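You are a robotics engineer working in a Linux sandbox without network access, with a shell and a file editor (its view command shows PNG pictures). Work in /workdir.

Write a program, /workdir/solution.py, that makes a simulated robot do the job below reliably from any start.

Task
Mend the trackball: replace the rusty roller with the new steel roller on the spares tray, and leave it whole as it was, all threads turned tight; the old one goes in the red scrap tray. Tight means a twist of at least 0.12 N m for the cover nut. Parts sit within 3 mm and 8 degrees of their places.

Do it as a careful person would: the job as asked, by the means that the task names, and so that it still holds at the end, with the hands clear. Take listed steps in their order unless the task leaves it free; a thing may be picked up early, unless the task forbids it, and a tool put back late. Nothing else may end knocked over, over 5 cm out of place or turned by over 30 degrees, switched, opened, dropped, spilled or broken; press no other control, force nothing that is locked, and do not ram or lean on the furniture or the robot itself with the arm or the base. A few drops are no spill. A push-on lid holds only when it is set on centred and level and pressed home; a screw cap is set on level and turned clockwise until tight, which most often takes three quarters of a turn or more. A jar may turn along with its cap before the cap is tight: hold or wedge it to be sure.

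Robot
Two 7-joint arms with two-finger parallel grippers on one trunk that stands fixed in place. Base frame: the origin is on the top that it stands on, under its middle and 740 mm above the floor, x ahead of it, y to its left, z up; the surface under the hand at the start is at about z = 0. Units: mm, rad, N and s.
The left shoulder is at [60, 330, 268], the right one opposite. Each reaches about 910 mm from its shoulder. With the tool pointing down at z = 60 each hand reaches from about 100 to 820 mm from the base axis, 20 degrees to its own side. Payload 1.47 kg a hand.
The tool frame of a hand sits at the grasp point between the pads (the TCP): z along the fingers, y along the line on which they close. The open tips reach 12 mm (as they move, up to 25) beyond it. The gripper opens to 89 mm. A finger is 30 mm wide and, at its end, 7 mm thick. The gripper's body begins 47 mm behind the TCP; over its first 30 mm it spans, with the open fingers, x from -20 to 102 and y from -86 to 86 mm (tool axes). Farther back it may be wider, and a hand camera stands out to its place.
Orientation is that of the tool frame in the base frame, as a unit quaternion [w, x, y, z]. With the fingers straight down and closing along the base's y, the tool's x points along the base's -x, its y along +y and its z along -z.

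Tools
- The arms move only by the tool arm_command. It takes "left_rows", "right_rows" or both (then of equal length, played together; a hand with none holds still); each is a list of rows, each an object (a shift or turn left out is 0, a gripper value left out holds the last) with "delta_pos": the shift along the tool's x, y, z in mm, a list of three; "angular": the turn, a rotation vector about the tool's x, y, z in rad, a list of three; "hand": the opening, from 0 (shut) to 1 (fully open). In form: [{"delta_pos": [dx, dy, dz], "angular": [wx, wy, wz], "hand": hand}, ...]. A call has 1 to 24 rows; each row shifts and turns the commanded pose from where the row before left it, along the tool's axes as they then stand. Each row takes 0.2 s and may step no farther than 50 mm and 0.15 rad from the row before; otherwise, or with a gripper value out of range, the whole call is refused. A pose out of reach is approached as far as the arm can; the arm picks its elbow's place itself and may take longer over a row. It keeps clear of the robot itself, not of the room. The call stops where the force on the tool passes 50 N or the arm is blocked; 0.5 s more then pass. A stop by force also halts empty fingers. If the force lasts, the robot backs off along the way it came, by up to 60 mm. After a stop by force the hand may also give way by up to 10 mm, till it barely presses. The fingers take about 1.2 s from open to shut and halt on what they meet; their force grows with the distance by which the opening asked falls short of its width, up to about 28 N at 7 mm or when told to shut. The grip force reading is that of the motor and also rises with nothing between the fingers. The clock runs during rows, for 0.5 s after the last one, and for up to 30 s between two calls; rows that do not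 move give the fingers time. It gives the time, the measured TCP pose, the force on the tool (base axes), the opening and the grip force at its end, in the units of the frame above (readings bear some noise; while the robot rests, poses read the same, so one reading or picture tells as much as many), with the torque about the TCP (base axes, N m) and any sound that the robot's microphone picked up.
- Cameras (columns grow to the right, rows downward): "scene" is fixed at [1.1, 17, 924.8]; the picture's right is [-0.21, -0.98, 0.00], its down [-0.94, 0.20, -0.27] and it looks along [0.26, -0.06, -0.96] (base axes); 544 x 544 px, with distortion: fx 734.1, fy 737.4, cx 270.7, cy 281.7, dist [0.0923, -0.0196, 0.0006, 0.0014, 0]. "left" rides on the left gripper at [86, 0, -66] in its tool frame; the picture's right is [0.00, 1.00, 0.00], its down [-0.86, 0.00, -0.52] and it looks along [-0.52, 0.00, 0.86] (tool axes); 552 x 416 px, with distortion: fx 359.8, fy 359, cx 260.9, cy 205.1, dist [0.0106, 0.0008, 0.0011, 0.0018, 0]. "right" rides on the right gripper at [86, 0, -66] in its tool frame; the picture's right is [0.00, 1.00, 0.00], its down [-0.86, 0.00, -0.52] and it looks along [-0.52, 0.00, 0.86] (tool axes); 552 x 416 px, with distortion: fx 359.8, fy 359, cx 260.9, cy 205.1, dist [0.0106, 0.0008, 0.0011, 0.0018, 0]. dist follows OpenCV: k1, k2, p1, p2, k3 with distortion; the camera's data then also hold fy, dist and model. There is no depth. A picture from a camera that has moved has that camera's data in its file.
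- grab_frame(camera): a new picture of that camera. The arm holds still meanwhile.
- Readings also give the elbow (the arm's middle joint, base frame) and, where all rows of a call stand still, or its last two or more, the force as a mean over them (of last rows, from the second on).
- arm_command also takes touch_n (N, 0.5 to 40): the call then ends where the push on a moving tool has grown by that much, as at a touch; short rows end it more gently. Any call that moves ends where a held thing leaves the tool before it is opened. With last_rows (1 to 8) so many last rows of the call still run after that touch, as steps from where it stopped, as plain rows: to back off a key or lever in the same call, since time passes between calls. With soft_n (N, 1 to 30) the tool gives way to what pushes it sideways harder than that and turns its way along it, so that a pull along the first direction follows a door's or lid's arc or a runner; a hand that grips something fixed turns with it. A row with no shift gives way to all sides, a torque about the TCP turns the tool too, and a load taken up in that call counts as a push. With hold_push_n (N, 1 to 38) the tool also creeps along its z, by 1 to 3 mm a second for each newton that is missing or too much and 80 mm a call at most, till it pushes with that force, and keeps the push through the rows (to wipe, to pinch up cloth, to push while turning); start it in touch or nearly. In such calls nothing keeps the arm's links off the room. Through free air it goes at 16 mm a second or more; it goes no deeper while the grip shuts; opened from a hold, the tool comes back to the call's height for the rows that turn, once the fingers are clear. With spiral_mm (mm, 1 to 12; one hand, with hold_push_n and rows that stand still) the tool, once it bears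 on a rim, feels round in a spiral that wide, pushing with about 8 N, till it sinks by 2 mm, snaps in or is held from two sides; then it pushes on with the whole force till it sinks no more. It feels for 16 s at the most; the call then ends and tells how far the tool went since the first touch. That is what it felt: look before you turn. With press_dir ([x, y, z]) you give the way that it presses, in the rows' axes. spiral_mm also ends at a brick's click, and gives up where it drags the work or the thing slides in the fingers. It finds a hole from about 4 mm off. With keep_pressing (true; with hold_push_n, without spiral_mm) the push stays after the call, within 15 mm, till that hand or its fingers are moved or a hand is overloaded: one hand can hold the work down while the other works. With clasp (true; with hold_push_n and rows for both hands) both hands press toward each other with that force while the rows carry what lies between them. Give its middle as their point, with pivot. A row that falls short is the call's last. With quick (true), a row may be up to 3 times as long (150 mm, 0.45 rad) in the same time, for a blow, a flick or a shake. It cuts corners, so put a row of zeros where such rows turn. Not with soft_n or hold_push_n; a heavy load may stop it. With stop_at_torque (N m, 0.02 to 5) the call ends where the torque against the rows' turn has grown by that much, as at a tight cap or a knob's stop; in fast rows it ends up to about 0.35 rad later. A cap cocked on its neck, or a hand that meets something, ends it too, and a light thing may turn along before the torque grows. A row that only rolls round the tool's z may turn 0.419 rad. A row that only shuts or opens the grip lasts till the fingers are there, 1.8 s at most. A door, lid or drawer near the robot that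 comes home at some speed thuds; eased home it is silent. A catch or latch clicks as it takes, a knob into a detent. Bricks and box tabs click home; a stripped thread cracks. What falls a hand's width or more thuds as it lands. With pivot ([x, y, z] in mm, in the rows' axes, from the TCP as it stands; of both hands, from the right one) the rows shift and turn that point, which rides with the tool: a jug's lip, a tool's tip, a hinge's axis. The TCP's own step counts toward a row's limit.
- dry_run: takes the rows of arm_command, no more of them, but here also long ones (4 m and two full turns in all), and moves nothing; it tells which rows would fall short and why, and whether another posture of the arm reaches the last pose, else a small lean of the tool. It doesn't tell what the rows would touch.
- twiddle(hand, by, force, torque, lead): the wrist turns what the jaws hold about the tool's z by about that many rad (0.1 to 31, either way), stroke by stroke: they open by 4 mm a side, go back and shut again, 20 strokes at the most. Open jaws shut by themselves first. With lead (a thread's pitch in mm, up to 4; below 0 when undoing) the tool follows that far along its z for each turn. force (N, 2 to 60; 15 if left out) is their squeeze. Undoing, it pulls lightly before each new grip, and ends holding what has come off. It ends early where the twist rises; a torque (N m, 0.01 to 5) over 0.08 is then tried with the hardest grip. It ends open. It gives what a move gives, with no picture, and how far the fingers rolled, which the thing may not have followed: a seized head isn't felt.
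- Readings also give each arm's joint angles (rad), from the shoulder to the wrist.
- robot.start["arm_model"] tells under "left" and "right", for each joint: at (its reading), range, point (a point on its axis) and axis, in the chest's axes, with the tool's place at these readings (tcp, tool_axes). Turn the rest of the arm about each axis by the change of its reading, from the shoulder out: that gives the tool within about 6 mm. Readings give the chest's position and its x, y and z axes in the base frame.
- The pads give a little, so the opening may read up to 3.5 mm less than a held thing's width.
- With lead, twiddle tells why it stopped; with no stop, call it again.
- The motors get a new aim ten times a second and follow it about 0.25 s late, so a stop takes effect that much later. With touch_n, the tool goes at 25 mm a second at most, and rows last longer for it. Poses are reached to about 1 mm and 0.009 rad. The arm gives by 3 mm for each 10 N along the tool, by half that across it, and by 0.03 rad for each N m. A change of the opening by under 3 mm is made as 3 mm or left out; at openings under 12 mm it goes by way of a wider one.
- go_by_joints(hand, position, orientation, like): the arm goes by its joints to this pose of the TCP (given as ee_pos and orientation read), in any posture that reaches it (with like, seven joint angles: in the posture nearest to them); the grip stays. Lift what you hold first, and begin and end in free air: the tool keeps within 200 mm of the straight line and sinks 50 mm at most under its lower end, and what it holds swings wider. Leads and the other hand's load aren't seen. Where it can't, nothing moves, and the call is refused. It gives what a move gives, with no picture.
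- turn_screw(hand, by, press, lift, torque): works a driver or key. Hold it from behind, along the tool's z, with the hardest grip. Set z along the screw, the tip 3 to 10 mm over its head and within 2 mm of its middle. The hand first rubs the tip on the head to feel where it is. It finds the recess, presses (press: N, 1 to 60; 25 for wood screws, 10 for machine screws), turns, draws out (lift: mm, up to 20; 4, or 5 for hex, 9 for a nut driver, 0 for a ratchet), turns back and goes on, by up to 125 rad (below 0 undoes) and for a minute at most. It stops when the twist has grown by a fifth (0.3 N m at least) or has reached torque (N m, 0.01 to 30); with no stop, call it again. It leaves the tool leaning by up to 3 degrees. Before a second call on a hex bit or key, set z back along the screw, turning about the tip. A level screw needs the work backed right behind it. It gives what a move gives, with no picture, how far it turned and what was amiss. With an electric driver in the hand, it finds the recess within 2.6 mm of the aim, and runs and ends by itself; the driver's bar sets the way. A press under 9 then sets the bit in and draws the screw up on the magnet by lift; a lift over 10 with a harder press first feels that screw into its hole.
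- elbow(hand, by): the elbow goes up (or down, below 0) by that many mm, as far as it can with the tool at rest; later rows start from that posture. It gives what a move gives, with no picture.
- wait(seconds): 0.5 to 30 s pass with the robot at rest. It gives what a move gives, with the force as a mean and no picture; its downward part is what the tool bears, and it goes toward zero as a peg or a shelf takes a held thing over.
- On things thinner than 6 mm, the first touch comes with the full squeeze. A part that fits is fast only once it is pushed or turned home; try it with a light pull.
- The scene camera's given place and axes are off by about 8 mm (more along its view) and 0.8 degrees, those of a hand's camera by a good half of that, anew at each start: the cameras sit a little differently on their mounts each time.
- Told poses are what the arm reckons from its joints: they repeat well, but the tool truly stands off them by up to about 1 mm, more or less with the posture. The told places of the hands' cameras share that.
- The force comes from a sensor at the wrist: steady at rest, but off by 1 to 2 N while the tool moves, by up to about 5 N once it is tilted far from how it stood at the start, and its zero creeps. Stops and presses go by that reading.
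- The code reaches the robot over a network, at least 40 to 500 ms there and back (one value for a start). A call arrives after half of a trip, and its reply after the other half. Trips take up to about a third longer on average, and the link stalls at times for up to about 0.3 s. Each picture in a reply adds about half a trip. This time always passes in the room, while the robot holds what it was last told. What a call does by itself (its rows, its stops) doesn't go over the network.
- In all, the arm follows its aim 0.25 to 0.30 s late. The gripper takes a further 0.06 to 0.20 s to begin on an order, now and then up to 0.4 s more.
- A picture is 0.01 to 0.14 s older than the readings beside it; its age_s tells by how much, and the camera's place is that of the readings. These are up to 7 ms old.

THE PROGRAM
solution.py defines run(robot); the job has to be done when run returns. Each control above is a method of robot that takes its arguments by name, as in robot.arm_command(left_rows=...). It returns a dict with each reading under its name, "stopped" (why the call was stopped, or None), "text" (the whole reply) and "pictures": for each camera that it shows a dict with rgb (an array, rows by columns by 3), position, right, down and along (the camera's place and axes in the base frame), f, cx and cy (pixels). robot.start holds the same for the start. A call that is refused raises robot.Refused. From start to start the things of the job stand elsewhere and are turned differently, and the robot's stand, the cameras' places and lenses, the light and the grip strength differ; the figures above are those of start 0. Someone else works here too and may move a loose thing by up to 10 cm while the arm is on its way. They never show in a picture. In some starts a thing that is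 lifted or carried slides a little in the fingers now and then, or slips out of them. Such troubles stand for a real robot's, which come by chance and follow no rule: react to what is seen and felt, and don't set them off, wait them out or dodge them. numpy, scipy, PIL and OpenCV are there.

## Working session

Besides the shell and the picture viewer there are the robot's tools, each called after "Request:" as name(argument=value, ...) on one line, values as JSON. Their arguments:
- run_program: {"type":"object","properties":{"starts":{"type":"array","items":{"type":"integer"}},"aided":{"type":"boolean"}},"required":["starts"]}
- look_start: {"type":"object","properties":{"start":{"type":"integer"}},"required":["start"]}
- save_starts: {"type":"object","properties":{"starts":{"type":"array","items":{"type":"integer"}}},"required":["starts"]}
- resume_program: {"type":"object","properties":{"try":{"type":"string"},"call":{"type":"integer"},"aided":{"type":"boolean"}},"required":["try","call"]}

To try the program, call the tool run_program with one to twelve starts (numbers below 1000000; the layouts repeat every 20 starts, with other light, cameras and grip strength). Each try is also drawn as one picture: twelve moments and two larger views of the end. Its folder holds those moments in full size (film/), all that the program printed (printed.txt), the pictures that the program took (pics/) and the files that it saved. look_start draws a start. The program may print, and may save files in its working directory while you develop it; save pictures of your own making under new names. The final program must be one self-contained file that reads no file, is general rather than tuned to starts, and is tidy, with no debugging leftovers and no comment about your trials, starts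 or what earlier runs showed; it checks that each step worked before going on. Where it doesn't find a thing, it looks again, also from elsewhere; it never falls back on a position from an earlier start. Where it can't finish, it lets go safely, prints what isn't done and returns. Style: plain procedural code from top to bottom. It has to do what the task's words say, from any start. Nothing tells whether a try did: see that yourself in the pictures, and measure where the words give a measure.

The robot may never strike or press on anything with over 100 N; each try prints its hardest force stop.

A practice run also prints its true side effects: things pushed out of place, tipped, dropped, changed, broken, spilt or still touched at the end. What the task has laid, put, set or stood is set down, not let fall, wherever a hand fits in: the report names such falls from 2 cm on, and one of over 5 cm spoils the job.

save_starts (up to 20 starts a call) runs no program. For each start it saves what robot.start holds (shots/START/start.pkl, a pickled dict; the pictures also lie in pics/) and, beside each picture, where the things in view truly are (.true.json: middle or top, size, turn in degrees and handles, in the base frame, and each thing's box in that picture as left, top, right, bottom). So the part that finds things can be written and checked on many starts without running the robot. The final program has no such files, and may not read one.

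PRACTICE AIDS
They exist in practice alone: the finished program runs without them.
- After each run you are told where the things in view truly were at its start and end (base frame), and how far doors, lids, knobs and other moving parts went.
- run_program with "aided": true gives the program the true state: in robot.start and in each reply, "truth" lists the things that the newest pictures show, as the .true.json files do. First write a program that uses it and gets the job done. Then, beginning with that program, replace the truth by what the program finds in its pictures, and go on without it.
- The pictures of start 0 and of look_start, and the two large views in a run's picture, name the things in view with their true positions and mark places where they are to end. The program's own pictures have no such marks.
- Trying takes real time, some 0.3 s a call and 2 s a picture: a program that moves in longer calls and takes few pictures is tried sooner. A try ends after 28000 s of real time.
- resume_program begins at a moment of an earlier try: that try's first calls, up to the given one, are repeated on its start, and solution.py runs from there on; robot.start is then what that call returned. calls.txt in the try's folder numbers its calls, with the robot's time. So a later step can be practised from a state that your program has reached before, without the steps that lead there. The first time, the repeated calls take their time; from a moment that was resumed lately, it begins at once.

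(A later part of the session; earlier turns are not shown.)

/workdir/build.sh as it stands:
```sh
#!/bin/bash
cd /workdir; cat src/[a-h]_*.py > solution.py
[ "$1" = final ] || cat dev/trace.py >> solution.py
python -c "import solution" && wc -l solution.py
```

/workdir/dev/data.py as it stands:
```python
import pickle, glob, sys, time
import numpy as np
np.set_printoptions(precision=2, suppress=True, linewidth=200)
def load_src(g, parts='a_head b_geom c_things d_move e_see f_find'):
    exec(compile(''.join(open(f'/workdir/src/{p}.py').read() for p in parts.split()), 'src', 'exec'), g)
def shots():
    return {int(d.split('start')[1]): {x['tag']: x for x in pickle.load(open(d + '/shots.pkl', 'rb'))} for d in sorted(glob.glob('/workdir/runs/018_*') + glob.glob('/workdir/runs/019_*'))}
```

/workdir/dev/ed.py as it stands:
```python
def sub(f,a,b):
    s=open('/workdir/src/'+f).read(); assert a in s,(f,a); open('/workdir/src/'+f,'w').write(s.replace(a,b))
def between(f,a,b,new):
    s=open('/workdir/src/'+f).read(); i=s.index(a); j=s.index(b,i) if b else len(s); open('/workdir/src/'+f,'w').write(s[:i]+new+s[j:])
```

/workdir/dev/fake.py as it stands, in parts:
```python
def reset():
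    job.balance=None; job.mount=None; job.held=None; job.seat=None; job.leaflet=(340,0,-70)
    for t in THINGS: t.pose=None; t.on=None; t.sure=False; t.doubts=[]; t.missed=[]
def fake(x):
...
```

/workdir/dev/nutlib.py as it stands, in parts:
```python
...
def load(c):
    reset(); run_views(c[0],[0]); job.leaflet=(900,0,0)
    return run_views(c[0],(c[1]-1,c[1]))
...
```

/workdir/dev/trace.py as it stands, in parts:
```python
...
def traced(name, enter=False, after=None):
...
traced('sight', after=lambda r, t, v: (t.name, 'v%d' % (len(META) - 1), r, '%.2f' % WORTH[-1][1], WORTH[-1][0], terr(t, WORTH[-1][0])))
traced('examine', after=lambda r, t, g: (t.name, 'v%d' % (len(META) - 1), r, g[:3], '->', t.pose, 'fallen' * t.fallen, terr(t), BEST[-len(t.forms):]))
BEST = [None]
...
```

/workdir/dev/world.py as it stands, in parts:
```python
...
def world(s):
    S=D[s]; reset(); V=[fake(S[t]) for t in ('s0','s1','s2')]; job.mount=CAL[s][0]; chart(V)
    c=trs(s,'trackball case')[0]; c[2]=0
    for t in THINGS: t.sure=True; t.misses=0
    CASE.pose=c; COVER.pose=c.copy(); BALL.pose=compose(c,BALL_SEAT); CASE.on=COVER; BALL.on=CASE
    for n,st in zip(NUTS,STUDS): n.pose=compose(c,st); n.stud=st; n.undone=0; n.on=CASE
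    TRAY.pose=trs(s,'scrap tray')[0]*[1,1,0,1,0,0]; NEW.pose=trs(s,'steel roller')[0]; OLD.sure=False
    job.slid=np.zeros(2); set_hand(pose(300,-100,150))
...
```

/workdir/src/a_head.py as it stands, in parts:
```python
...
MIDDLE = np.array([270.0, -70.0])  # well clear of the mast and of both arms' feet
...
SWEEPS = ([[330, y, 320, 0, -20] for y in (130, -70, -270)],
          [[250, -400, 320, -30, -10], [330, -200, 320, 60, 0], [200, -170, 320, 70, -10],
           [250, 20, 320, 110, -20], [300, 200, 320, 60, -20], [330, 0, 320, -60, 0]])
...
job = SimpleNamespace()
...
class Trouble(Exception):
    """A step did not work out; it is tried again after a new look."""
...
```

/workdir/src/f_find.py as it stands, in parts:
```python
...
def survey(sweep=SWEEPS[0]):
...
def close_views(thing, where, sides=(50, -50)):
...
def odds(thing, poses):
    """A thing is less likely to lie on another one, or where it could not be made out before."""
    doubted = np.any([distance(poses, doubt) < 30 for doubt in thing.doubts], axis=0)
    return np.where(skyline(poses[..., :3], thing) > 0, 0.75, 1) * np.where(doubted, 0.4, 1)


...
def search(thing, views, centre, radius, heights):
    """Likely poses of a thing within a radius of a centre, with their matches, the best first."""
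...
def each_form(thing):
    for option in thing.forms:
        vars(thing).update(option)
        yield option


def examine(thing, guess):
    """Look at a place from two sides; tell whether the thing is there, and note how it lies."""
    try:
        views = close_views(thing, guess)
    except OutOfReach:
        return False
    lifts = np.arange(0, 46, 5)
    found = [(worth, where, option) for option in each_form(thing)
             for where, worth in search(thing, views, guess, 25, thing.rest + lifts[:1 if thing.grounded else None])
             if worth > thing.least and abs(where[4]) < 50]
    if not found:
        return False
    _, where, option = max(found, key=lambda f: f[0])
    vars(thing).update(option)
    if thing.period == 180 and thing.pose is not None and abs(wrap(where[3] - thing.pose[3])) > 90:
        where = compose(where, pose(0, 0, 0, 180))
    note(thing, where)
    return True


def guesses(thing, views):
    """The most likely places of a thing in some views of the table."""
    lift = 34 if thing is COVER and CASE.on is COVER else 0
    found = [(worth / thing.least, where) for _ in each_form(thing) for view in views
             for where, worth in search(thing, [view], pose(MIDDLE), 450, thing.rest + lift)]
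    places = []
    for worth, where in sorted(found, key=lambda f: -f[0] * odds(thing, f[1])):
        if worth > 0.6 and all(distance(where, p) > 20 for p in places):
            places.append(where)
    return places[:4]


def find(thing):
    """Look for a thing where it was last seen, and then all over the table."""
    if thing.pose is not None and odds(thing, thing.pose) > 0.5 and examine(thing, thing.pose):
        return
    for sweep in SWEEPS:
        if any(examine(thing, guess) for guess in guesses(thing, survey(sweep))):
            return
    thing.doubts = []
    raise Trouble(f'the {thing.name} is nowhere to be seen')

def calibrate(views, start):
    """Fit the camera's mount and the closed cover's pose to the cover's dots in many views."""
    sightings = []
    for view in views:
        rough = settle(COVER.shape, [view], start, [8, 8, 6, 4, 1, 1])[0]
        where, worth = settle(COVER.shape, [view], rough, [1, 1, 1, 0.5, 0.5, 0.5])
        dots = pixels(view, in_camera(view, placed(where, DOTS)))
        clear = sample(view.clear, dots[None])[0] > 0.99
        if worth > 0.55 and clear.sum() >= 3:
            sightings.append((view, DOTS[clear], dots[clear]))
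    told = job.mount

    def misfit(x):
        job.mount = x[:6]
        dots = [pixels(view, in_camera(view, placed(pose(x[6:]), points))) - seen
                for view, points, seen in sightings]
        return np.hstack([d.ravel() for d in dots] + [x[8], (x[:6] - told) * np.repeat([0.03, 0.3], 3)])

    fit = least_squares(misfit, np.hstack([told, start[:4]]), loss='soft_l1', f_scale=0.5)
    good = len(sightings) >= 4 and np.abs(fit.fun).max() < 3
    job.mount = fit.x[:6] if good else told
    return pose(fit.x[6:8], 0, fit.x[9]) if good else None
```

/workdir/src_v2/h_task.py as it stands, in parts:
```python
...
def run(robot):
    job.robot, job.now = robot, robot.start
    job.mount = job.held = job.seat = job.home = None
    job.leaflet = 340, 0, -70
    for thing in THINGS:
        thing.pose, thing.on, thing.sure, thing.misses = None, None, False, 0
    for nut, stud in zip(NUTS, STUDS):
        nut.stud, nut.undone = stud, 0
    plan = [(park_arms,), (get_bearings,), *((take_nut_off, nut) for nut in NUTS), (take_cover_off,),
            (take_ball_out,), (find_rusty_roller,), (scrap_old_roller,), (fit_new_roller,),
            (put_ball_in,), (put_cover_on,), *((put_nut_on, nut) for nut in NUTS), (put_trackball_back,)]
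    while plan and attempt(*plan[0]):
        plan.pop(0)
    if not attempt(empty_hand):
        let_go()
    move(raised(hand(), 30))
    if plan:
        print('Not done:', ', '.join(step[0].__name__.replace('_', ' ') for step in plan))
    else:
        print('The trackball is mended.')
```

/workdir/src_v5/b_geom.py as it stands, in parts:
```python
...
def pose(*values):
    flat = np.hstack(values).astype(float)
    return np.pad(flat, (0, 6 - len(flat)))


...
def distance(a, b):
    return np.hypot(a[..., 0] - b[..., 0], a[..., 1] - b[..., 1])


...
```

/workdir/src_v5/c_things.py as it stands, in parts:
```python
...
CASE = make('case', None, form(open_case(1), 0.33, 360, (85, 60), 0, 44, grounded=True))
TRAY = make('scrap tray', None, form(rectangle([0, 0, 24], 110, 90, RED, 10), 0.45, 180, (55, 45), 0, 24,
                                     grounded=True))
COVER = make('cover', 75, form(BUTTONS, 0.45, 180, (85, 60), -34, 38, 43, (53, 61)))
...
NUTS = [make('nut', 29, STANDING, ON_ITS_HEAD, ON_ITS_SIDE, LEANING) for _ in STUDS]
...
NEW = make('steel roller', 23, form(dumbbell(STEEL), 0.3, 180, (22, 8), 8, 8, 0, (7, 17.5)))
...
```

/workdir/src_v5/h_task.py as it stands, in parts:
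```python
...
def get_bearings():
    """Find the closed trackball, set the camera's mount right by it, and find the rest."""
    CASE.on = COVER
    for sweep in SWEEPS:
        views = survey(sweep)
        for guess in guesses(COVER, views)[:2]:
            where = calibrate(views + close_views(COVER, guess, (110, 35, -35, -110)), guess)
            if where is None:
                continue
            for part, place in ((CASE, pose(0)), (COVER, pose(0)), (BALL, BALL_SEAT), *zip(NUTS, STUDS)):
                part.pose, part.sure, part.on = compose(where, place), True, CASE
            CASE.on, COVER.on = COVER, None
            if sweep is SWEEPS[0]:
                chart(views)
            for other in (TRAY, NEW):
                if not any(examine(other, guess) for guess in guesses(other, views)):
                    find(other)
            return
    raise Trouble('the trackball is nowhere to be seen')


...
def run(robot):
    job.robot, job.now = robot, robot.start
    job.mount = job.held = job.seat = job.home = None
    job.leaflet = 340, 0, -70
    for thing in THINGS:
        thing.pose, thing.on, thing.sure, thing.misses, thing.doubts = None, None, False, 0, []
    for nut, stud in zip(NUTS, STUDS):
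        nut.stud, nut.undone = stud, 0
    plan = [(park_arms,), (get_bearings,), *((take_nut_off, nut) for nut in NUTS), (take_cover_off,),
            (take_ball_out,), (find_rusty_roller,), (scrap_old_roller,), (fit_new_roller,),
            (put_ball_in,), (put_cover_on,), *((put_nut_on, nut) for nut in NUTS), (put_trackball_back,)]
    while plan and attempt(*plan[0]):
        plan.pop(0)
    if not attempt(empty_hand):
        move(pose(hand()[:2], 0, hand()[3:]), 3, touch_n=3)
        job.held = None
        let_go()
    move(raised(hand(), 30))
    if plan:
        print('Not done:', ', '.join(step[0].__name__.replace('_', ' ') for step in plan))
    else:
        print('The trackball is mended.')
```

```bash
cd /workdir && cat dev/nutlib.py dev/nutcases.py; echo ------; cat dev/drill2.py; echo -----; cat dev/drill.py | head -80
```

```text
exec(open('/workdir/dev/world.py').read())
def run_views(d, ns):
    M=pickle.load(open(f'/workdir/runs/{d}/meta.pkl','rb')); V=[]
    for n in ns:
        m=M[n]; x=dict(hand=m['hand'],gap=m['gap'],pic=dict(m['pic'],rgb=cv2.imread(f'/workdir/runs/{d}/v{n:03d}.png')[...,::-1]))
        V.append(fake(x)); V[-1].truth=m['truth']
    job.mount=M[-1]['mount']
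    return V
cases=pickle.load(open('/tmp/nutcases.pkl','rb'))
def uniq(cs):
    out=[]
    for c in cs:
        key=(c[0],)+tuple(np.round((np.array(c[3]['centre']) if c[3] else c[2])[:2]/8))
        if key not in [k for k,_ in out]: out.append((key,c))
    return [c for _,c in out]
def load(c):
    reset(); run_views(c[0],[0]); job.leaflet=(900,0,0)
    return run_views(c[0],(c[1]-1,c[1]))
def crop(v,p,img=None,r=34,k=4):
    u=np.int32(pixels(v,in_camera(v,np.array(p,float)[None,:3]))[0])
    if img is None: img=cv2.resize(np.uint8(np.clip(v.rgb[...,:3],0,255)),None,fx=k,fy=k,interpolation=cv2.INTER_CUBIC)
    img=np.pad(img,((400,400),(400,400),(0,0)))
    u=np.clip(u,-50,[600,460])*k+400
    return img[u[1]-r*k:u[1]+r*k,u[0]-r*k:u[0]+r*k]
side=uniq([c for c in cases if c[3] and 60<c[3]['tilt']<120]); head=uniq([c for c in cases if c[3] and c[3]['tilt']>150])
stand=uniq([c for c in cases if c[3] and c[3]['tilt']<20]); none=uniq([c for c in cases if not c[3]])
import glob,re,pickle,numpy as np
cases=[]
for f in sorted(glob.glob('/workdir/runs/03[0-9]_start*/log.txt')+glob.glob('/workdir/runs/029_start*/log.txt')):
    d=f.split('/')[-2]
    try: M=pickle.load(open(f'/workdir/runs/{d}/meta.pkl','rb'))
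    except Exception: continue
    seen=set()
    for l in open(f):
        m=re.search(r'examine nut v(\d+) \w+ \[([^]]*)\]',l)
        if not m: continue
        n=int(m.group(1))
        if n in seen: continue
        seen.add(n)
        g=np.array(m.group(2).split(),float)
        T=[t for k in (n-1,n) for t in M[k]['truth'] or [] if t['name']=='cover nut']
        T=[t for t in T if np.hypot(*(np.array(t['centre'])-g)[:2])<24]
        far=[t for k in (n-1,n) for t in M[k]['truth'] or [] if t['name']=='cover nut' and np.hypot(*(np.array(t['centre'])-g)[:2])<50]
        if far and not T: continue
        cases.append((d,n,g,T[-1] if T else None))
pickle.dump(cases,open('/tmp/nutcases.pkl','wb')); print(len(cases))
------


# ================================================================ drills
def drop_nut(nut, k):
    take_square(nut)
    goal = travel(holding(free_spots(nut, pose(MIDDLE + [20, 0], 0, 40))[:600]))
    move(pose(goal[:2], 50 + 6 * k, goal[3], -45))
    jaws(30)
    log('DROPPED', k, hand())
    job.held, nut.sure, nut.pose = None, False, pose(goal[:2], 6)
def repark(nut):
    take_square(nut); put_aside(); nut.sure = examine(nut, nut.pose)
def take_cover_off():
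    for k in range(3):
        if not (attempt(drop_nut, NUTS[1], k) and attempt(repark, NUTS[1])): log('DRILL FAILED'); print('DRILL FAILED', k); break
    raise SystemError('drill over')
-----


# ================================================================ drills
RNG = np.random.default_rng(int(time.time()))
def drop_nut(nut, k):
    take_square(nut)
    if k == 1:
        goal = travel(holding(free_spots(nut, pose(MIDDLE + [50, 0], 0, 40))[:600]))
        move(pose(goal[:2], 60, goal[3], -45))
    else:
        edges = [compose(CASE.pose, pose(x, y, 50, yaw)) for x, y in ((88, 0), (-88, 0), (0, 63), (0, -63)) for yaw in (0, 90, 180, 270)]
        edges.sort(key=lambda e: distance(e, MIDDLE + [60, 0]) + 30 * k * RNG.random())
        goal = travel(holding(edges))
    jaws(30)
    log('DROPPED', k, hand())
    job.held, nut.sure, nut.pose = None, False, pose(goal[:2], 6)
def repark(nut):
    take_square(nut); put_aside(); nut.sure = examine(nut, nut.pose)
def take_cover_off():
    for k in range(3):
        if not (attempt(drop_nut, NUTS[1], k) and attempt(repark, NUTS[1])): log('DRILL FAILED'); print('DRILL FAILED', k); break
    raise SystemError('drill over')
```

```bash
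cd /workdir && cat dev/world.py; cat > dev/e15.py <<'E'
exec(open('/workdir/dev/world.py').read())
def run_views(d, ns):
    M=pickle.load(open(f'/workdir/runs/{d}/meta.pkl','rb')); V=[]
    for n in ns:
        m=M[n]; x=dict(hand=m['hand'],gap=m['gap'],pic=dict(m['pic'],rgb=cv2.imread(f'/workdir/runs/{d}/v{n:03d}.png')[...,::-1]))
        V.append(fake(x)); V[-1].truth=m['truth']
    job.mount=M[-1]['mount']
    return V
d='038_start107'
reset(); run_views(d,[0])
job.leaflet=(388,-0.03,-86)
nut=NUTS[1]
NUTS[0].pose=pose(269.9,-209.2,6); NUTS[0].sure=True
CASE.pose=pose(188,-103.7,0,117); COVER.pose=CASE.pose.copy(); TRAY.pose=pose(313,108,0,270); NEW.pose=pose(346,-201,8,303)
nut.pose=pose(233.5,-7.2,6)
import time
for ns in ([13,14],[15,16,17]):
    V=run_views(d,ns); t=time.time()
    for o in each_form(nut):
        for i,v in zip(ns,V):
            f=search(nut,[v],pose(MIDDLE),450,nut.rest)
            print(i,nut.least,[(np.round(w[:2]).astype(int).tolist(),round(float(s/nut.least),2)) for w,s in f])
    print(time.time()-t)
E
python dev/e15.py
```

```text
import sys; sys.path.insert(0,'/workdir/dev')
from data import *
load_src(globals(),'a_head b_geom c_things d_move e_see f_find g_handle h_task')
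exec(open('/workdir/dev/fake.py').read())
D=shots(); LAY=pickle.load(open('dev/layouts.pkl','rb')); CAL=pickle.load(open('dev/cal.pkl','rb'))
def trs(s,n): return [pose(t['centre'],t['yaw']) for t in LAY[s%20] if t['name']==n]
def set_hand(h,g=29):
    qx,qy,qz,qw=Rotation.from_matrix(axes(h)*FLIP).as_quat()
    job.now={'right_orientation':[qw,qx,qy,qz],'right_ee_pos':h[:3],'right_finger_gap':g,'right_joint angles':[0]*6+[np.radians(wrap(bearing(h)-h[3]))]}
def world(s):
    S=D[s]; reset(); V=[fake(S[t]) for t in ('s0','s1','s2')]; job.mount=CAL[s][0]; chart(V)
    c=trs(s,'trackball case')[0]; c[2]=0
    for t in THINGS: t.sure=True; t.misses=0
    CASE.pose=c; COVER.pose=c.copy(); BALL.pose=compose(c,BALL_SEAT); CASE.on=COVER; BALL.on=CASE
    for n,st in zip(NUTS,STUDS): n.pose=compose(c,st); n.stud=st; n.undone=0; n.on=CASE
    TRAY.pose=trs(s,'scrap tray')[0]*[1,1,0,1,0,0]; NEW.pose=trs(s,'steel roller')[0]; OLD.sure=False
    job.slid=np.zeros(2); set_hand(pose(300,-100,150))
def px(p): return np.int32([(338-p[1])/2,(558-p[0])/2])
def box(im,p,half,col): cv2.polylines(im,[np.array([px(q) for q in placed(p,np.array([[1,1,0],[1,-1,0],[-1,-1,0],[-1,1,0]])*[*half,0])])],True,col,1)
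13 0.45 [([232, 53], 0.42), ([264, -175], 0.32), ([386, -3], 0.29), ([213, -151], 0.24), ([382, -16], 0.12), ([380, 22], 0.03)]
14 0.45 [([230, 54], 0.41), ([69, -85], 0.35), ([158, -211], 0.27), ([67, -81], 0.25), ([142, -227], 0.23), ([90, -78], 0.21)]
13 0.45 [([233, 53], 0.39), ([379, -29], 0.31), ([379, -12], 0.3), ([378, 15], 0.27), ([264, -175], 0.16), ([213, -159], 0.12)]
14 0.45 [([229, 55], 0.5), ([66, -87], 0.4), ([61, -74], 0.4), ([140, -227], 0.28), ([153, -208], 0.26), ([91, -79], 0.09)]
13 0.28 [([231, 51], 1.82), ([201, -226], 0.99), ([219, -203], 0.73), ([265, -189], 0.72), ([283, -187], 0.6), ([189, -226], 0.3)]
14 0.28 [([230, 51], 1.82), ([145, -220], 0.73), ([76, -83], 0.63), ([70, -68], 0.61), ([155, -194], 0.6), ([260, 99], 0.29)]
13 0.35 [([210, -159], 0.88), ([377, -29], 0.79), ([266, -186], 0.68), ([233, 52], 0.57), ([277, -175], 0.43), ([188, -211], 0.37)]
14 0.35 [([186, -28], 0.95), ([74, -86], 0.79), ([145, -224], 0.79), ([232, 54], 0.64), ([256, -80], 0.61), ([150, -218], 0.42)]
6.151241779327393
15 0.45 [([231, 52], 0.64), ([158, -210], 0.26), ([409, -169], 0.2), ([337, -183], 0.17), ([155, -205], 0.15), ([93, 279], 0.02)]
16 0.45 [([231, 50], 0.58), ([233, -370], 0.35), ([226, -400], 0.35), ([217, -398], 0.28), ([162, -425], 0.25), ([240, -377], 0.13)]
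17 0.45 [([262, -450], 0.44), ([193, -258], 0.39), ([213, -397], 0.19), ([165, -396], 0.06), ([243, -447], 0.03), ([162, -413], -0.06)]
15 0.45 [([230, 51], 0.81), ([337, -186], 0.33), ([157, -210], 0.33), ([156, -210], 0.3), ([195, -129], 0.11), ([398, -183], -0.24)]
16 0.45 [([231, 54], 0.65), ([216, -396], 0.33), ([224, -368], 0.33), ([216, -396], 0.32), ([161, -425], 0.2), ([236, -373], 0.19)]
17 0.45 [([262, -449], 0.42), ([194, -258], 0.39), ([213, -398], 0.16), ([238, -446], 0.12), ([170, -373], 0.05), ([163, -409], 0.04)]
15 0.28 [([313, 171], 1.21), ([166, -217], 1.05), ([230, 51], 0.98), ([349, 159], 0.71), ([401, -175], 0.71), ([158, -203], 0.36)]
16 0.28 [([218, -390], 1.43), ([398, -183], 1.36), ([88, -58], 1.16), ([401, -167], 0.94), ([230, 51], 0.85), ([94, -79], 0.74)]
17 0.28 [([398, -167], 1.25), ([220, -395], 1.22), ([398, -187], 1.11), ([187, 6], 1.05), ([398, -197], 1.0), ([399, -214], 0.89)]
15 0.35 [([159, -205], 1.28), ([158, -204], 1.25), ([230, 51], 0.9), ([97, 267], 0.82), ([342, -189], 0.39), ([399, -178], -0.28)]
16 0.35 [([231, -367], 1.05), ([230, 54], 0.93), ([237, -371], 0.88), ([218, -395], 0.78), ([247, -255], 0.63), ([285, -262], 0.62)]
17 0.35 [([127, -310], 0.84), ([213, -391], 0.49), ([250, -446], 0.33), ([398, -197], 0.12), ([398, -220], 0.1), ([400, -164], -0.16)]
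12.726031064987183
```

```bash
cd /workdir && python - <<'E'
exec(open('/workdir/dev/ed.py').read())
between('f_find.py','def examine(thing, guess):','    lifts = ','''def recognise(thing, views, guess):
    """Tell whether close views show a thing near a place, and note how it lies."""
''')
between('f_find.py','def guesses(thing, views):','def calibrate(','''def examine(thing, guess):
    """Look at a place from two sides and tell whether the thing is there."""
    with suppress(OutOfReach):
        return recognise(thing, close_views(thing, guess), guess)
    return False


def guesses(thing, views):
    """The most likely places of a thing in some views; those near its last one and untried count more."""
    def promise(worth, where):
        far = thing.pose is not None and distance(where, thing.pose) > 140
        tried = sum(distance(where, blank) < 20 for blank in thing.blanks)
        return worth * odds(thing, where) * 0.6 ** (far + tried)

    lift = 34 if thing is COVER and CASE.on is COVER else 0
    found = [(worth / thing.least, where) for _ in each_form(thing) for view in views
             for where, worth in search(thing, [view], pose(MIDDLE), 450, thing.rest + lift)]
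    places = []
    for worth, where in sorted(found, key=lambda f: -promise(*f)):
        if worth > 0.6 and all(distance(where, p) > 20 for p in places):
            places.append(where)
    return places[:4]


def follow_up(thing, views):
    """Examine the most likely places of a thing in some views, and tell whether it was found."""
    for guess in guesses(thing, views):
        if examine(thing, guess):
            thing.blanks = []
            return True
        thing.blanks.append(guess)
    return False


def find(thing):
    """Look for a thing at and around the place where it was last seen, and then all over the table."""
    if thing.pose is not None and odds(thing, thing.pose) > 0.5:
        with suppress(OutOfReach):
            views = close_views(thing, thing.pose)
            if recognise(thing, views, thing.pose) or follow_up(thing, views):
                return
    if not any(follow_up(thing, survey(sweep)) for sweep in SWEEPS):
        thing.doubts = []
        raise Trouble(f'the {thing.name} is nowhere to be seen')


''')
sub('h_task.py','''                if not any(examine(other, guess) for guess in guesses(other, views)):
''','''                if not follow_up(other, views):
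''')
sub('h_task.py','''        thing.pose, thing.on, thing.sure, thing.misses, thing.doubts = None, None, False, 0, []
''','''        thing.pose, thing.on, thing.sure, thing.misses = None, None, False, 0
        thing.doubts, thing.blanks = [], []
''')
s=open('/workdir/dev/trace.py').read()
s=s.replace("traced('examine', after=lambda r, t, g:","traced('recognise', after=lambda r, t, v, g:")
open('/workdir/dev/trace.py','w').write(s)
E
sed -n 95,165p src/f_find.py; ./build.sh; cat dev/fake.py
```

```text
def sight(thing, view):
    """Tell whether a thing, or some of it, shows about where it was, and note exactly where."""
    where, worth = settle(thing.shape, [view], thing.pose, leeway(thing, 2))
    if worth > 0.75 * thing.least:
        note(thing, where)
    return worth > 0.75 * thing.least


def each_form(thing):
    for option in thing.forms:
        vars(thing).update(option)
        yield option


def recognise(thing, views, guess):
    """Tell whether close views show a thing near a place, and note how it lies."""
    lifts = np.arange(0, 46, 5)
    found = [(worth, where, option) for option in each_form(thing)
             for where, worth in search(thing, views, guess, 25, thing.rest + lifts[:1 if thing.grounded else None])
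             if worth > thing.least and abs(where[4]) < 50]
    if not found:
        return False
    _, where, option = max(found, key=lambda f: f[0])
    vars(thing).update(option)
    if thing.period == 180 and thing.pose is not None and abs(wrap(where[3] - thing.pose[3])) > 90:
        where = compose(where, pose(0, 0, 0, 180))
    note(thing, where)
    return True


def examine(thing, guess):
    """Look at a place from two sides and tell whether the thing is there."""
    with suppress(OutOfReach):
        return recognise(thing, close_views(thing, guess), guess)
    return False


def guesses(thing, views):
    """The most likely places of a thing in some views; those near its last one and untried count more."""
    def promise(worth, where):
        far = thing.pose is not None and distance(where, thing.pose) > 140
        tried = sum(distance(where, blank) < 20 for blank in thing.blanks)
        return worth * odds(thing, where) * 0.6 ** (far + tried)

    lift = 34 if thing is COVER and CASE.on is COVER else 0
    found = [(worth / thing.least, where) for _ in each_form(thing) for view in views
             for where, worth in search(thing, [view], pose(MIDDLE), 450, thing.rest + lift)]
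    places = []
    for worth, where in sorted(found, key=lambda f: -promise(*f)):
        if worth > 0.6 and all(distance(where, p) > 20 for p in places):
            places.append(where)
    return places[:4]


def follow_up(thing, views):
    """Examine the most likely places of a thing in some views, and tell whether it was found."""
    for guess in guesses(thing, views):
        if examine(thing, guess):
            thing.blanks = []
            return True
        thing.blanks.append(guess)
    return False


def find(thing):
    """Look for a thing at and around the place where it was last seen, and then all over the table."""
    if thing.pose is not None and odds(thing, thing.pose) > 0.5:
        with suppress(OutOfReach):
            views = close_views(thing, thing.pose)
            if recognise(thing, views, thing.pose) or follow_up(thing, views):
1419 solution.py
def reset():
    job.balance=None; job.mount=None; job.held=None; job.seat=None; job.leaflet=(340,0,-70)
    for t in THINGS: t.pose=None; t.on=None; t.sure=False; t.doubts=[]; t.missed=[]
def fake(x):
    class R:
        def grab_frame(self, camera): return dict(pictures=dict(right=x['pic']))
    job.robot=R()
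    if 'hand' in x: h, g = x['hand'], x['gap']
    else: h, g = pose_of(x['pose'][0], x['pose'][1]*FLIP), x['r']['right_finger_gap'] if x.get('r') else 89
    qx,qy,qz,qw=Rotation.from_matrix(axes(h)*FLIP).as_quat()
    job.now={'right_orientation':[qw,qx,qy,qz],'right_ee_pos':h[:3],'right_finger_gap':g,'right_joint angles':[0]*7}
    return look()
def truth(x,name,k=0):
    t=[t for t in x['truth'] if t['name']==name][k]
    return pose(t['centre'],t['yaw'])
def draw(view,shape,p,img=None,scale=2,col=(255,255,0)):
    if img is None: img=cv2.resize(np.uint8(np.clip(view.rgb[...,:3],0,255)),None,fx=scale,fy=scale,interpolation=cv2.INTER_CUBIC)
    turn=axes(p).T@axes(camera(view))
    pl=in_camera(view,p[:3])+shape[:,:3]@turn
    o=np.cross(pl,shape[:,3:6]@turn); o/=np.linalg.norm(o,axis=-1,keepdims=True)
    away=np.linalg.norm(pl,axis=-1,keepdims=True)
    u=pixels(view,pl+o*shape[:,12:]*(1+(shape[:,12:]/away)**2/2))[(pl*(shape[:,6:9]@turn)).sum(-1)<=0]
    for a in u:
        if np.abs(a).max()<5000: cv2.circle(img,tuple(np.int32(((a+0.5)*scale-0.5)*16).tolist()),18,col,-1,cv2.LINE_AA,4)
    return img
def sheet(ims,cols,out='/tmp/m.png'):
    ims=list(ims)
    while len(ims)%cols: ims.append(ims[0]*0)
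    cv2.imwrite(out,np.vstack([np.hstack(ims[i:i+cols]) for i in range(0,len(ims),cols)])[...,::-1])

def calib(views, start):
    seen=[]
    for v in views:
        p,q=settle(COVER,[v],start,[8,8,6,4,1,1]); p,q=settle(COVER,[v],p,[1,1,1,.5,.5,.5])
        u=pixels(v,in_camera(v,placed(p,DOTS)))
        ok=sample(v.clear,u[None])[0]>0.99
        if q>0.6 and ok.sum()>=3: seen.append((v,u,ok))
    m0=job.mount.copy()
    def res(x):
        job.mount=x[:6]
        return np.concatenate([(pixels(v,in_camera(v,placed(pose(x[6:9],x[9]),DOTS)))-u)[ok].ravel() for v,u,ok in seen]+[[x[8]],(x[:6]-m0)*[.03,.03,.03,.3,.3,.3]])
    f=least_squares(res,np.r_[job.mount,start[:4]],loss='soft_l1',f_scale=0.5)
    job.mount=f.x[:6]
    return pose(f.x[6:]), np.sqrt((f.fun**2).mean())
def old(name):
    return pickle.load(open('/workdir/runs/'+name+'.pkl','rb'))
def ortho(v,frame,z,xr=(-100,100),yr=(-75,75),k=4):
    X,Y=np.meshgrid(np.arange(xr[0],xr[1],1/k),np.arange(yr[1],yr[0],-1/k))
    P=placed(frame,np.stack([X,Y,0*X+z],-1).reshape(-1,3)).reshape(X.shape+(3,))
    return np.uint8(np.clip(sample(v.rgb,pixels(v,in_camera(v,P)))[...,:3],0,255))
```

```bash
cd /workdir && sed -i 's/t.doubts=\[\]; t.missed=\[\]/t.doubts=[]; t.blanks=[]/' dev/fake.py && ./build.sh && cat dev/drill.py >> solution.py && python -c "import solution"
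```

```text
1419 solution.py
```

Request:
run_program(starts=[7,13,1,9,15,18], aided=true)

```text
start 7: the program ran to its end; ended at 761 s after 474 calls; force stops 0; side effects: none; picture: runs/039_start7/film.png
truly, at the start (base frame, mm): trackball case middle [188.0, -103.0, 22.0], turned -63.0 degrees; steel roller middle [346.0, -201.0, 8.0], turned 122.0 degrees; ball middle [188.0, -103.0, 41.0], turned -63.0 degrees; trackball cover middle [188.0, -103.0, 46.0], turned -63.0 degrees; cover nut middle [157.0, -43.0, 44.0], turned -63.0 degrees; cover nut middle [219.0, -163.0, 44.0], turned -63.0 degrees; red scrap tray top [313.0, 107.0, 4.0], turned 90.0 degrees; leaflet middle [488.0, -85.0, 133.0], turned -89.0 degrees; spares tray middle [228.0, -353.0, 8.0], turned -101.0 degrees; scrap tray middle [313.0, 107.0, 12.0], turned -90.0 degrees
truly, at the end (base frame, mm): trackball case middle [189.0, -104.0, 22.0], turned -63.0 degrees; steel roller middle [346.0, -201.0, 8.0], turned 122.0 degrees; ball middle [189.0, -104.0, 41.0], turned -63.0 degrees; trackball cover middle [188.0, -104.0, 46.0], turned -63.0 degrees; cover nut middle [341.0, -71.0, 6.0], turned 41.0 degrees; cover nut middle [269.0, -210.0, 6.0], turned -10.0 degrees; red scrap tray top [313.0, 107.0, 4.0], turned 90.0 degrees; leaflet middle [488.0, -85.0, 133.0], turned -89.0 degrees; scrap tray middle [313.0, 107.0, 12.0], turned -90.0 degrees; spares tray middle [228.0, -353.0, 8.0], turned -101.0 degrees
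CRASH SystemError('drill over')

start 13: the program ran to its end; ended at 443 s after 293 calls; force stops 0; side effects: none; picture: runs/039_start13/film.png
truly, at the start (base frame, mm): trackball case middle [213.0, -139.0, 22.0], turned -71.0 degrees; steel roller middle [53.0, -205.0, 8.0], turned -135.0 degrees; ball middle [213.0, -139.0, 41.0], turned -71.0 degrees; trackball cover middle [213.0, -139.0, 46.0], turned -71.0 degrees; cover nut middle [191.0, -75.0, 44.0], turned -71.0 degrees; cover nut middle [235.0, -204.0, 44.0], turned -71.0 degrees; red scrap tray top [259.0, 112.0, 4.0], turned 95.0 degrees; leaflet middle [456.0, -132.0, 133.0], turned -93.0 degrees; scrap tray middle [259.0, 112.0, 12.0], turned -85.0 degrees; spares tray middle [192.0, -361.0, 8.0], turned -89.0 degrees
truly, at the end (base frame, mm): trackball case middle [213.0, -141.0, 22.0], turned -72.0 degrees; steel roller middle [53.0, -205.0, 8.0], turned -135.0 degrees; ball middle [213.0, -141.0, 41.0], turned -72.0 degrees; trackball cover middle [213.0, -141.0, 46.0], turned -72.0 degrees; cover nut middle [355.0, 4.0, 9.0], turned 109.0 degrees; cover nut middle [290.0, -249.0, 6.0], turned -9.0 degrees; red scrap tray top [259.0, 112.0, 4.0], turned 95.0 degrees; leaflet middle [456.0, -132.0, 133.0], turned -93.0 degrees; scrap tray middle [259.0, 112.0, 12.0], turned -85.0 degrees
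repark: there is no way for the arm to get there
repark: there is no way for the arm to get there
repark: there is no way for the arm to get there
repark: there is no way for the arm to get there
repark: there is no way for the arm to get there
repark: there is no way for the arm to get there
DRILL FAILED 0
CRASH SystemError('drill over')

start 1: the program ran to its end; ended at 746 s after 404 calls; force stops 0; side effects: tb nut is still touched; picture: runs/039_start1/film.png
truly, at the start (base frame, mm): trackball case middle [218.0, -97.0, 22.0], turned -98.0 degrees; steel roller middle [391.0, -211.0, 8.0], turned -105.0 degrees; ball middle [218.0, -97.0, 41.0], turned -98.0 degrees; trackball cover middle [218.0, -97.0, 46.0], turned -98.0 degrees; cover nut middle [228.0, -30.0, 44.0], turned -98.0 degrees; cover nut middle [208.0, -164.0, 44.0], turned -98.0 degrees; red scrap tray top [388.0, 94.0, 4.0], turned 88.0 degrees; leaflet middle [560.0, -81.0, 133.0], turned -90.0 degrees; scrap tray middle [388.0, 94.0, 12.0], turned -92.0 degrees; spares tray middle [260.0, -380.0, 8.0], turned -73.0 degrees
truly, at the end (base frame, mm): trackball case middle [218.0, -98.0, 22.0], turned -98.0 degrees; steel roller middle [391.0, -211.0, 8.0], turned -105.0 degrees; ball middle [218.0, -98.0, 41.0], turned -98.0 degrees; trackball cover middle [219.0, -98.0, 46.0], turned -98.0 degrees; cover nut middle [331.0, -200.0, 33.0], turned 38.0 degrees; cover nut middle [280.0, -231.0, 6.0], turned -42.0 degrees; red scrap tray top [388.0, 94.0, 4.0], turned 88.0 degrees; spares tray middle [260.0, -380.0, 8.0], turned -73.0 degrees; leaflet middle [560.0, -81.0, 133.0], turned -90.0 degrees; scrap tray middle [388.0, 94.0, 12.0], turned -92.0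 degrees
repark: there is no way for the arm to get there
repark: there is no way for the arm to get there
repark: there is no way for the arm to get there
repark: there is no way for the arm to get there
repark: there is no way for the arm to get there
repark: there is no way for the arm to get there
DRILL FAILED 2
CRASH SystemError('drill over')

start 9: the program ran to its end; ended at 717 s after 400 calls; force stops 0; side effects: none; picture: runs/039_start9/film.png
truly, at the start (base frame, mm): trackball case middle [168.0, -48.0, 22.0], turned -112.0 degrees; steel roller middle [304.0, -277.0, 17.0], turned -157.0 degrees; ball middle [168.0, -48.0, 41.0], turned -112.0 degrees; trackball cover middle [168.0, -48.0, 46.0], turned -112.0 degrees; cover nut middle [194.0, 15.0, 44.0], turned -112.0 degrees; cover nut middle [143.0, -111.0, 44.0], turned -112.0 degrees; red scrap tray top [354.0, 62.0, 4.0], turned 72.0 degrees; leaflet middle [564.0, -106.0, 133.0], turned -92.0 degrees; scrap tray middle [354.0, 62.0, 12.0], turned -108.0 degrees; spares tray middle [258.0, -312.0, 8.0], turned -75.0 degrees
truly, at the end (base frame, mm): trackball case middle [168.0, -49.0, 22.0], turned -112.0 degrees; steel roller middle [304.0, -277.0, 17.0], turned -157.0 degrees; ball middle [168.0, -49.0, 41.0], turned -112.0 degrees; trackball cover middle [169.0, -49.0, 46.0], turned -112.0 degrees; cover nut middle [370.0, -209.0, 6.0], turned 15.0 degrees; cover nut middle [229.0, 70.0, 6.0], turned -21.0 degrees; red scrap tray top [354.0, 62.0, 4.0], turned 72.0 degrees; spares tray middle [258.0, -312.0, 8.0], turned -75.0 degrees; leaflet middle [564.0, -106.0, 133.0], turned -92.0 degrees; scrap tray middle [354.0, 62.0, 12.0], turned -108.0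 degrees
CRASH SystemError('drill over')

start 15: the program ran to its end; ended at 623 s after 326 calls; force stops 0; side effects: none; picture: runs/039_start15/film.png
truly, at the start (base frame, mm): trackball case middle [212.0, -104.0, 22.0], turned -137.0 degrees; steel roller middle [57.0, -187.0, 8.0], turned -54.0 degrees; ball middle [212.0, -104.0, 41.0], turned -137.0 degrees; trackball cover middle [212.0, -104.0, 46.0], turned -137.0 degrees; cover nut middle [261.0, -58.0, 44.0], turned -137.0 degrees; cover nut middle [162.0, -151.0, 44.0], turned -137.0 degrees; red scrap tray top [346.0, 125.0, 4.0], turned 90.0 degrees; leaflet middle [537.0, -119.0, 133.0], turned -92.0 degrees; scrap tray middle [346.0, 125.0, 12.0], turned -90.0 degrees; spares tray middle [303.0, -367.0, 8.0], turned -80.0 degrees
truly, at the end (base frame, mm): trackball case middle [222.0, -92.0, 22.0], turned -137.0 degrees; steel roller middle [57.0, -187.0, 8.0], turned -54.0 degrees; ball middle [222.0, -92.0, 41.0], turned -137.0 degrees; trackball cover middle [222.0, -92.0, 46.0], turned -137.0 degrees; cover nut middle [435.0, -23.0, 9.0], turned 109.0 degrees; cover nut middle [269.0, -189.0, 6.0], turned -76.0 degrees; red scrap tray top [346.0, 125.0, 4.0], turned 90.0 degrees; leaflet middle [537.0, -119.0, 133.0], turned -92.0 degrees; scrap tray middle [346.0, 125.0, 12.0], turned -90.0 degrees
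repark: there is no way for the arm to get there
repark: there is no way for the arm to get there
repark: there is no way for the arm to get there
repark: there is no way for the arm to get there
repark: there is no way for the arm to get there
repark: there is no way for the arm to get there
DRILL FAILED 1
CRASH SystemError('drill over')

start 18: the program ran to its end; ended at 512 s after 1112 calls; force stops 0; side effects: none; picture: runs/039_start18/film.png
truly, at the start (base frame, mm): trackball case middle [190.0, -59.0, 22.0], turned -79.0 degrees; steel roller middle [330.0, -195.0, 8.0], turned 53.0 degrees; ball middle [190.0, -59.0, 41.0], turned -79.0 degrees; trackball cover middle [190.0, -59.0, 46.0], turned -79.0 degrees; cover nut middle [177.0, 8.0, 44.0], turned -79.0 degrees; cover nut middle [204.0, -126.0, 44.0], turned -79.0 degrees; red scrap tray top [350.0, 81.0, 4.0], turned 97.0 degrees; leaflet middle [569.0, -148.0, 133.0], turned -88.0 degrees; spares tray middle [277.0, -348.0, 8.0], turned -54.0 degrees; scrap tray middle [350.0, 81.0, 12.0], turned -83.0 degrees
truly, at the end (base frame, mm): trackball cover middle [190.0, -60.0, 46.0], turned -79.0 degrees; cover nut middle [388.0, -102.0, 6.0], turned -95.0 degrees; red scrap tray top [350.0, 81.0, 4.0], turned 97.0 degrees; leaflet middle [569.0, -148.0, 133.0], turned -88.0 degrees; scrap tray middle [350.0, 81.0, 12.0], turned -83.0 degrees; spares tray middle [277.0, -348.0, 8.0], turned -54.0 degrees
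repark: there is no way for the arm to get there
repark: there is no way for the arm to get there
repark: there is no way for the arm to get there
repark: there is no way for the arm to get there
repark: there is no way for the arm to get there
repark: there is no way for the arm to get there
DRILL FAILED 0
CRASH SystemError('drill over')
```

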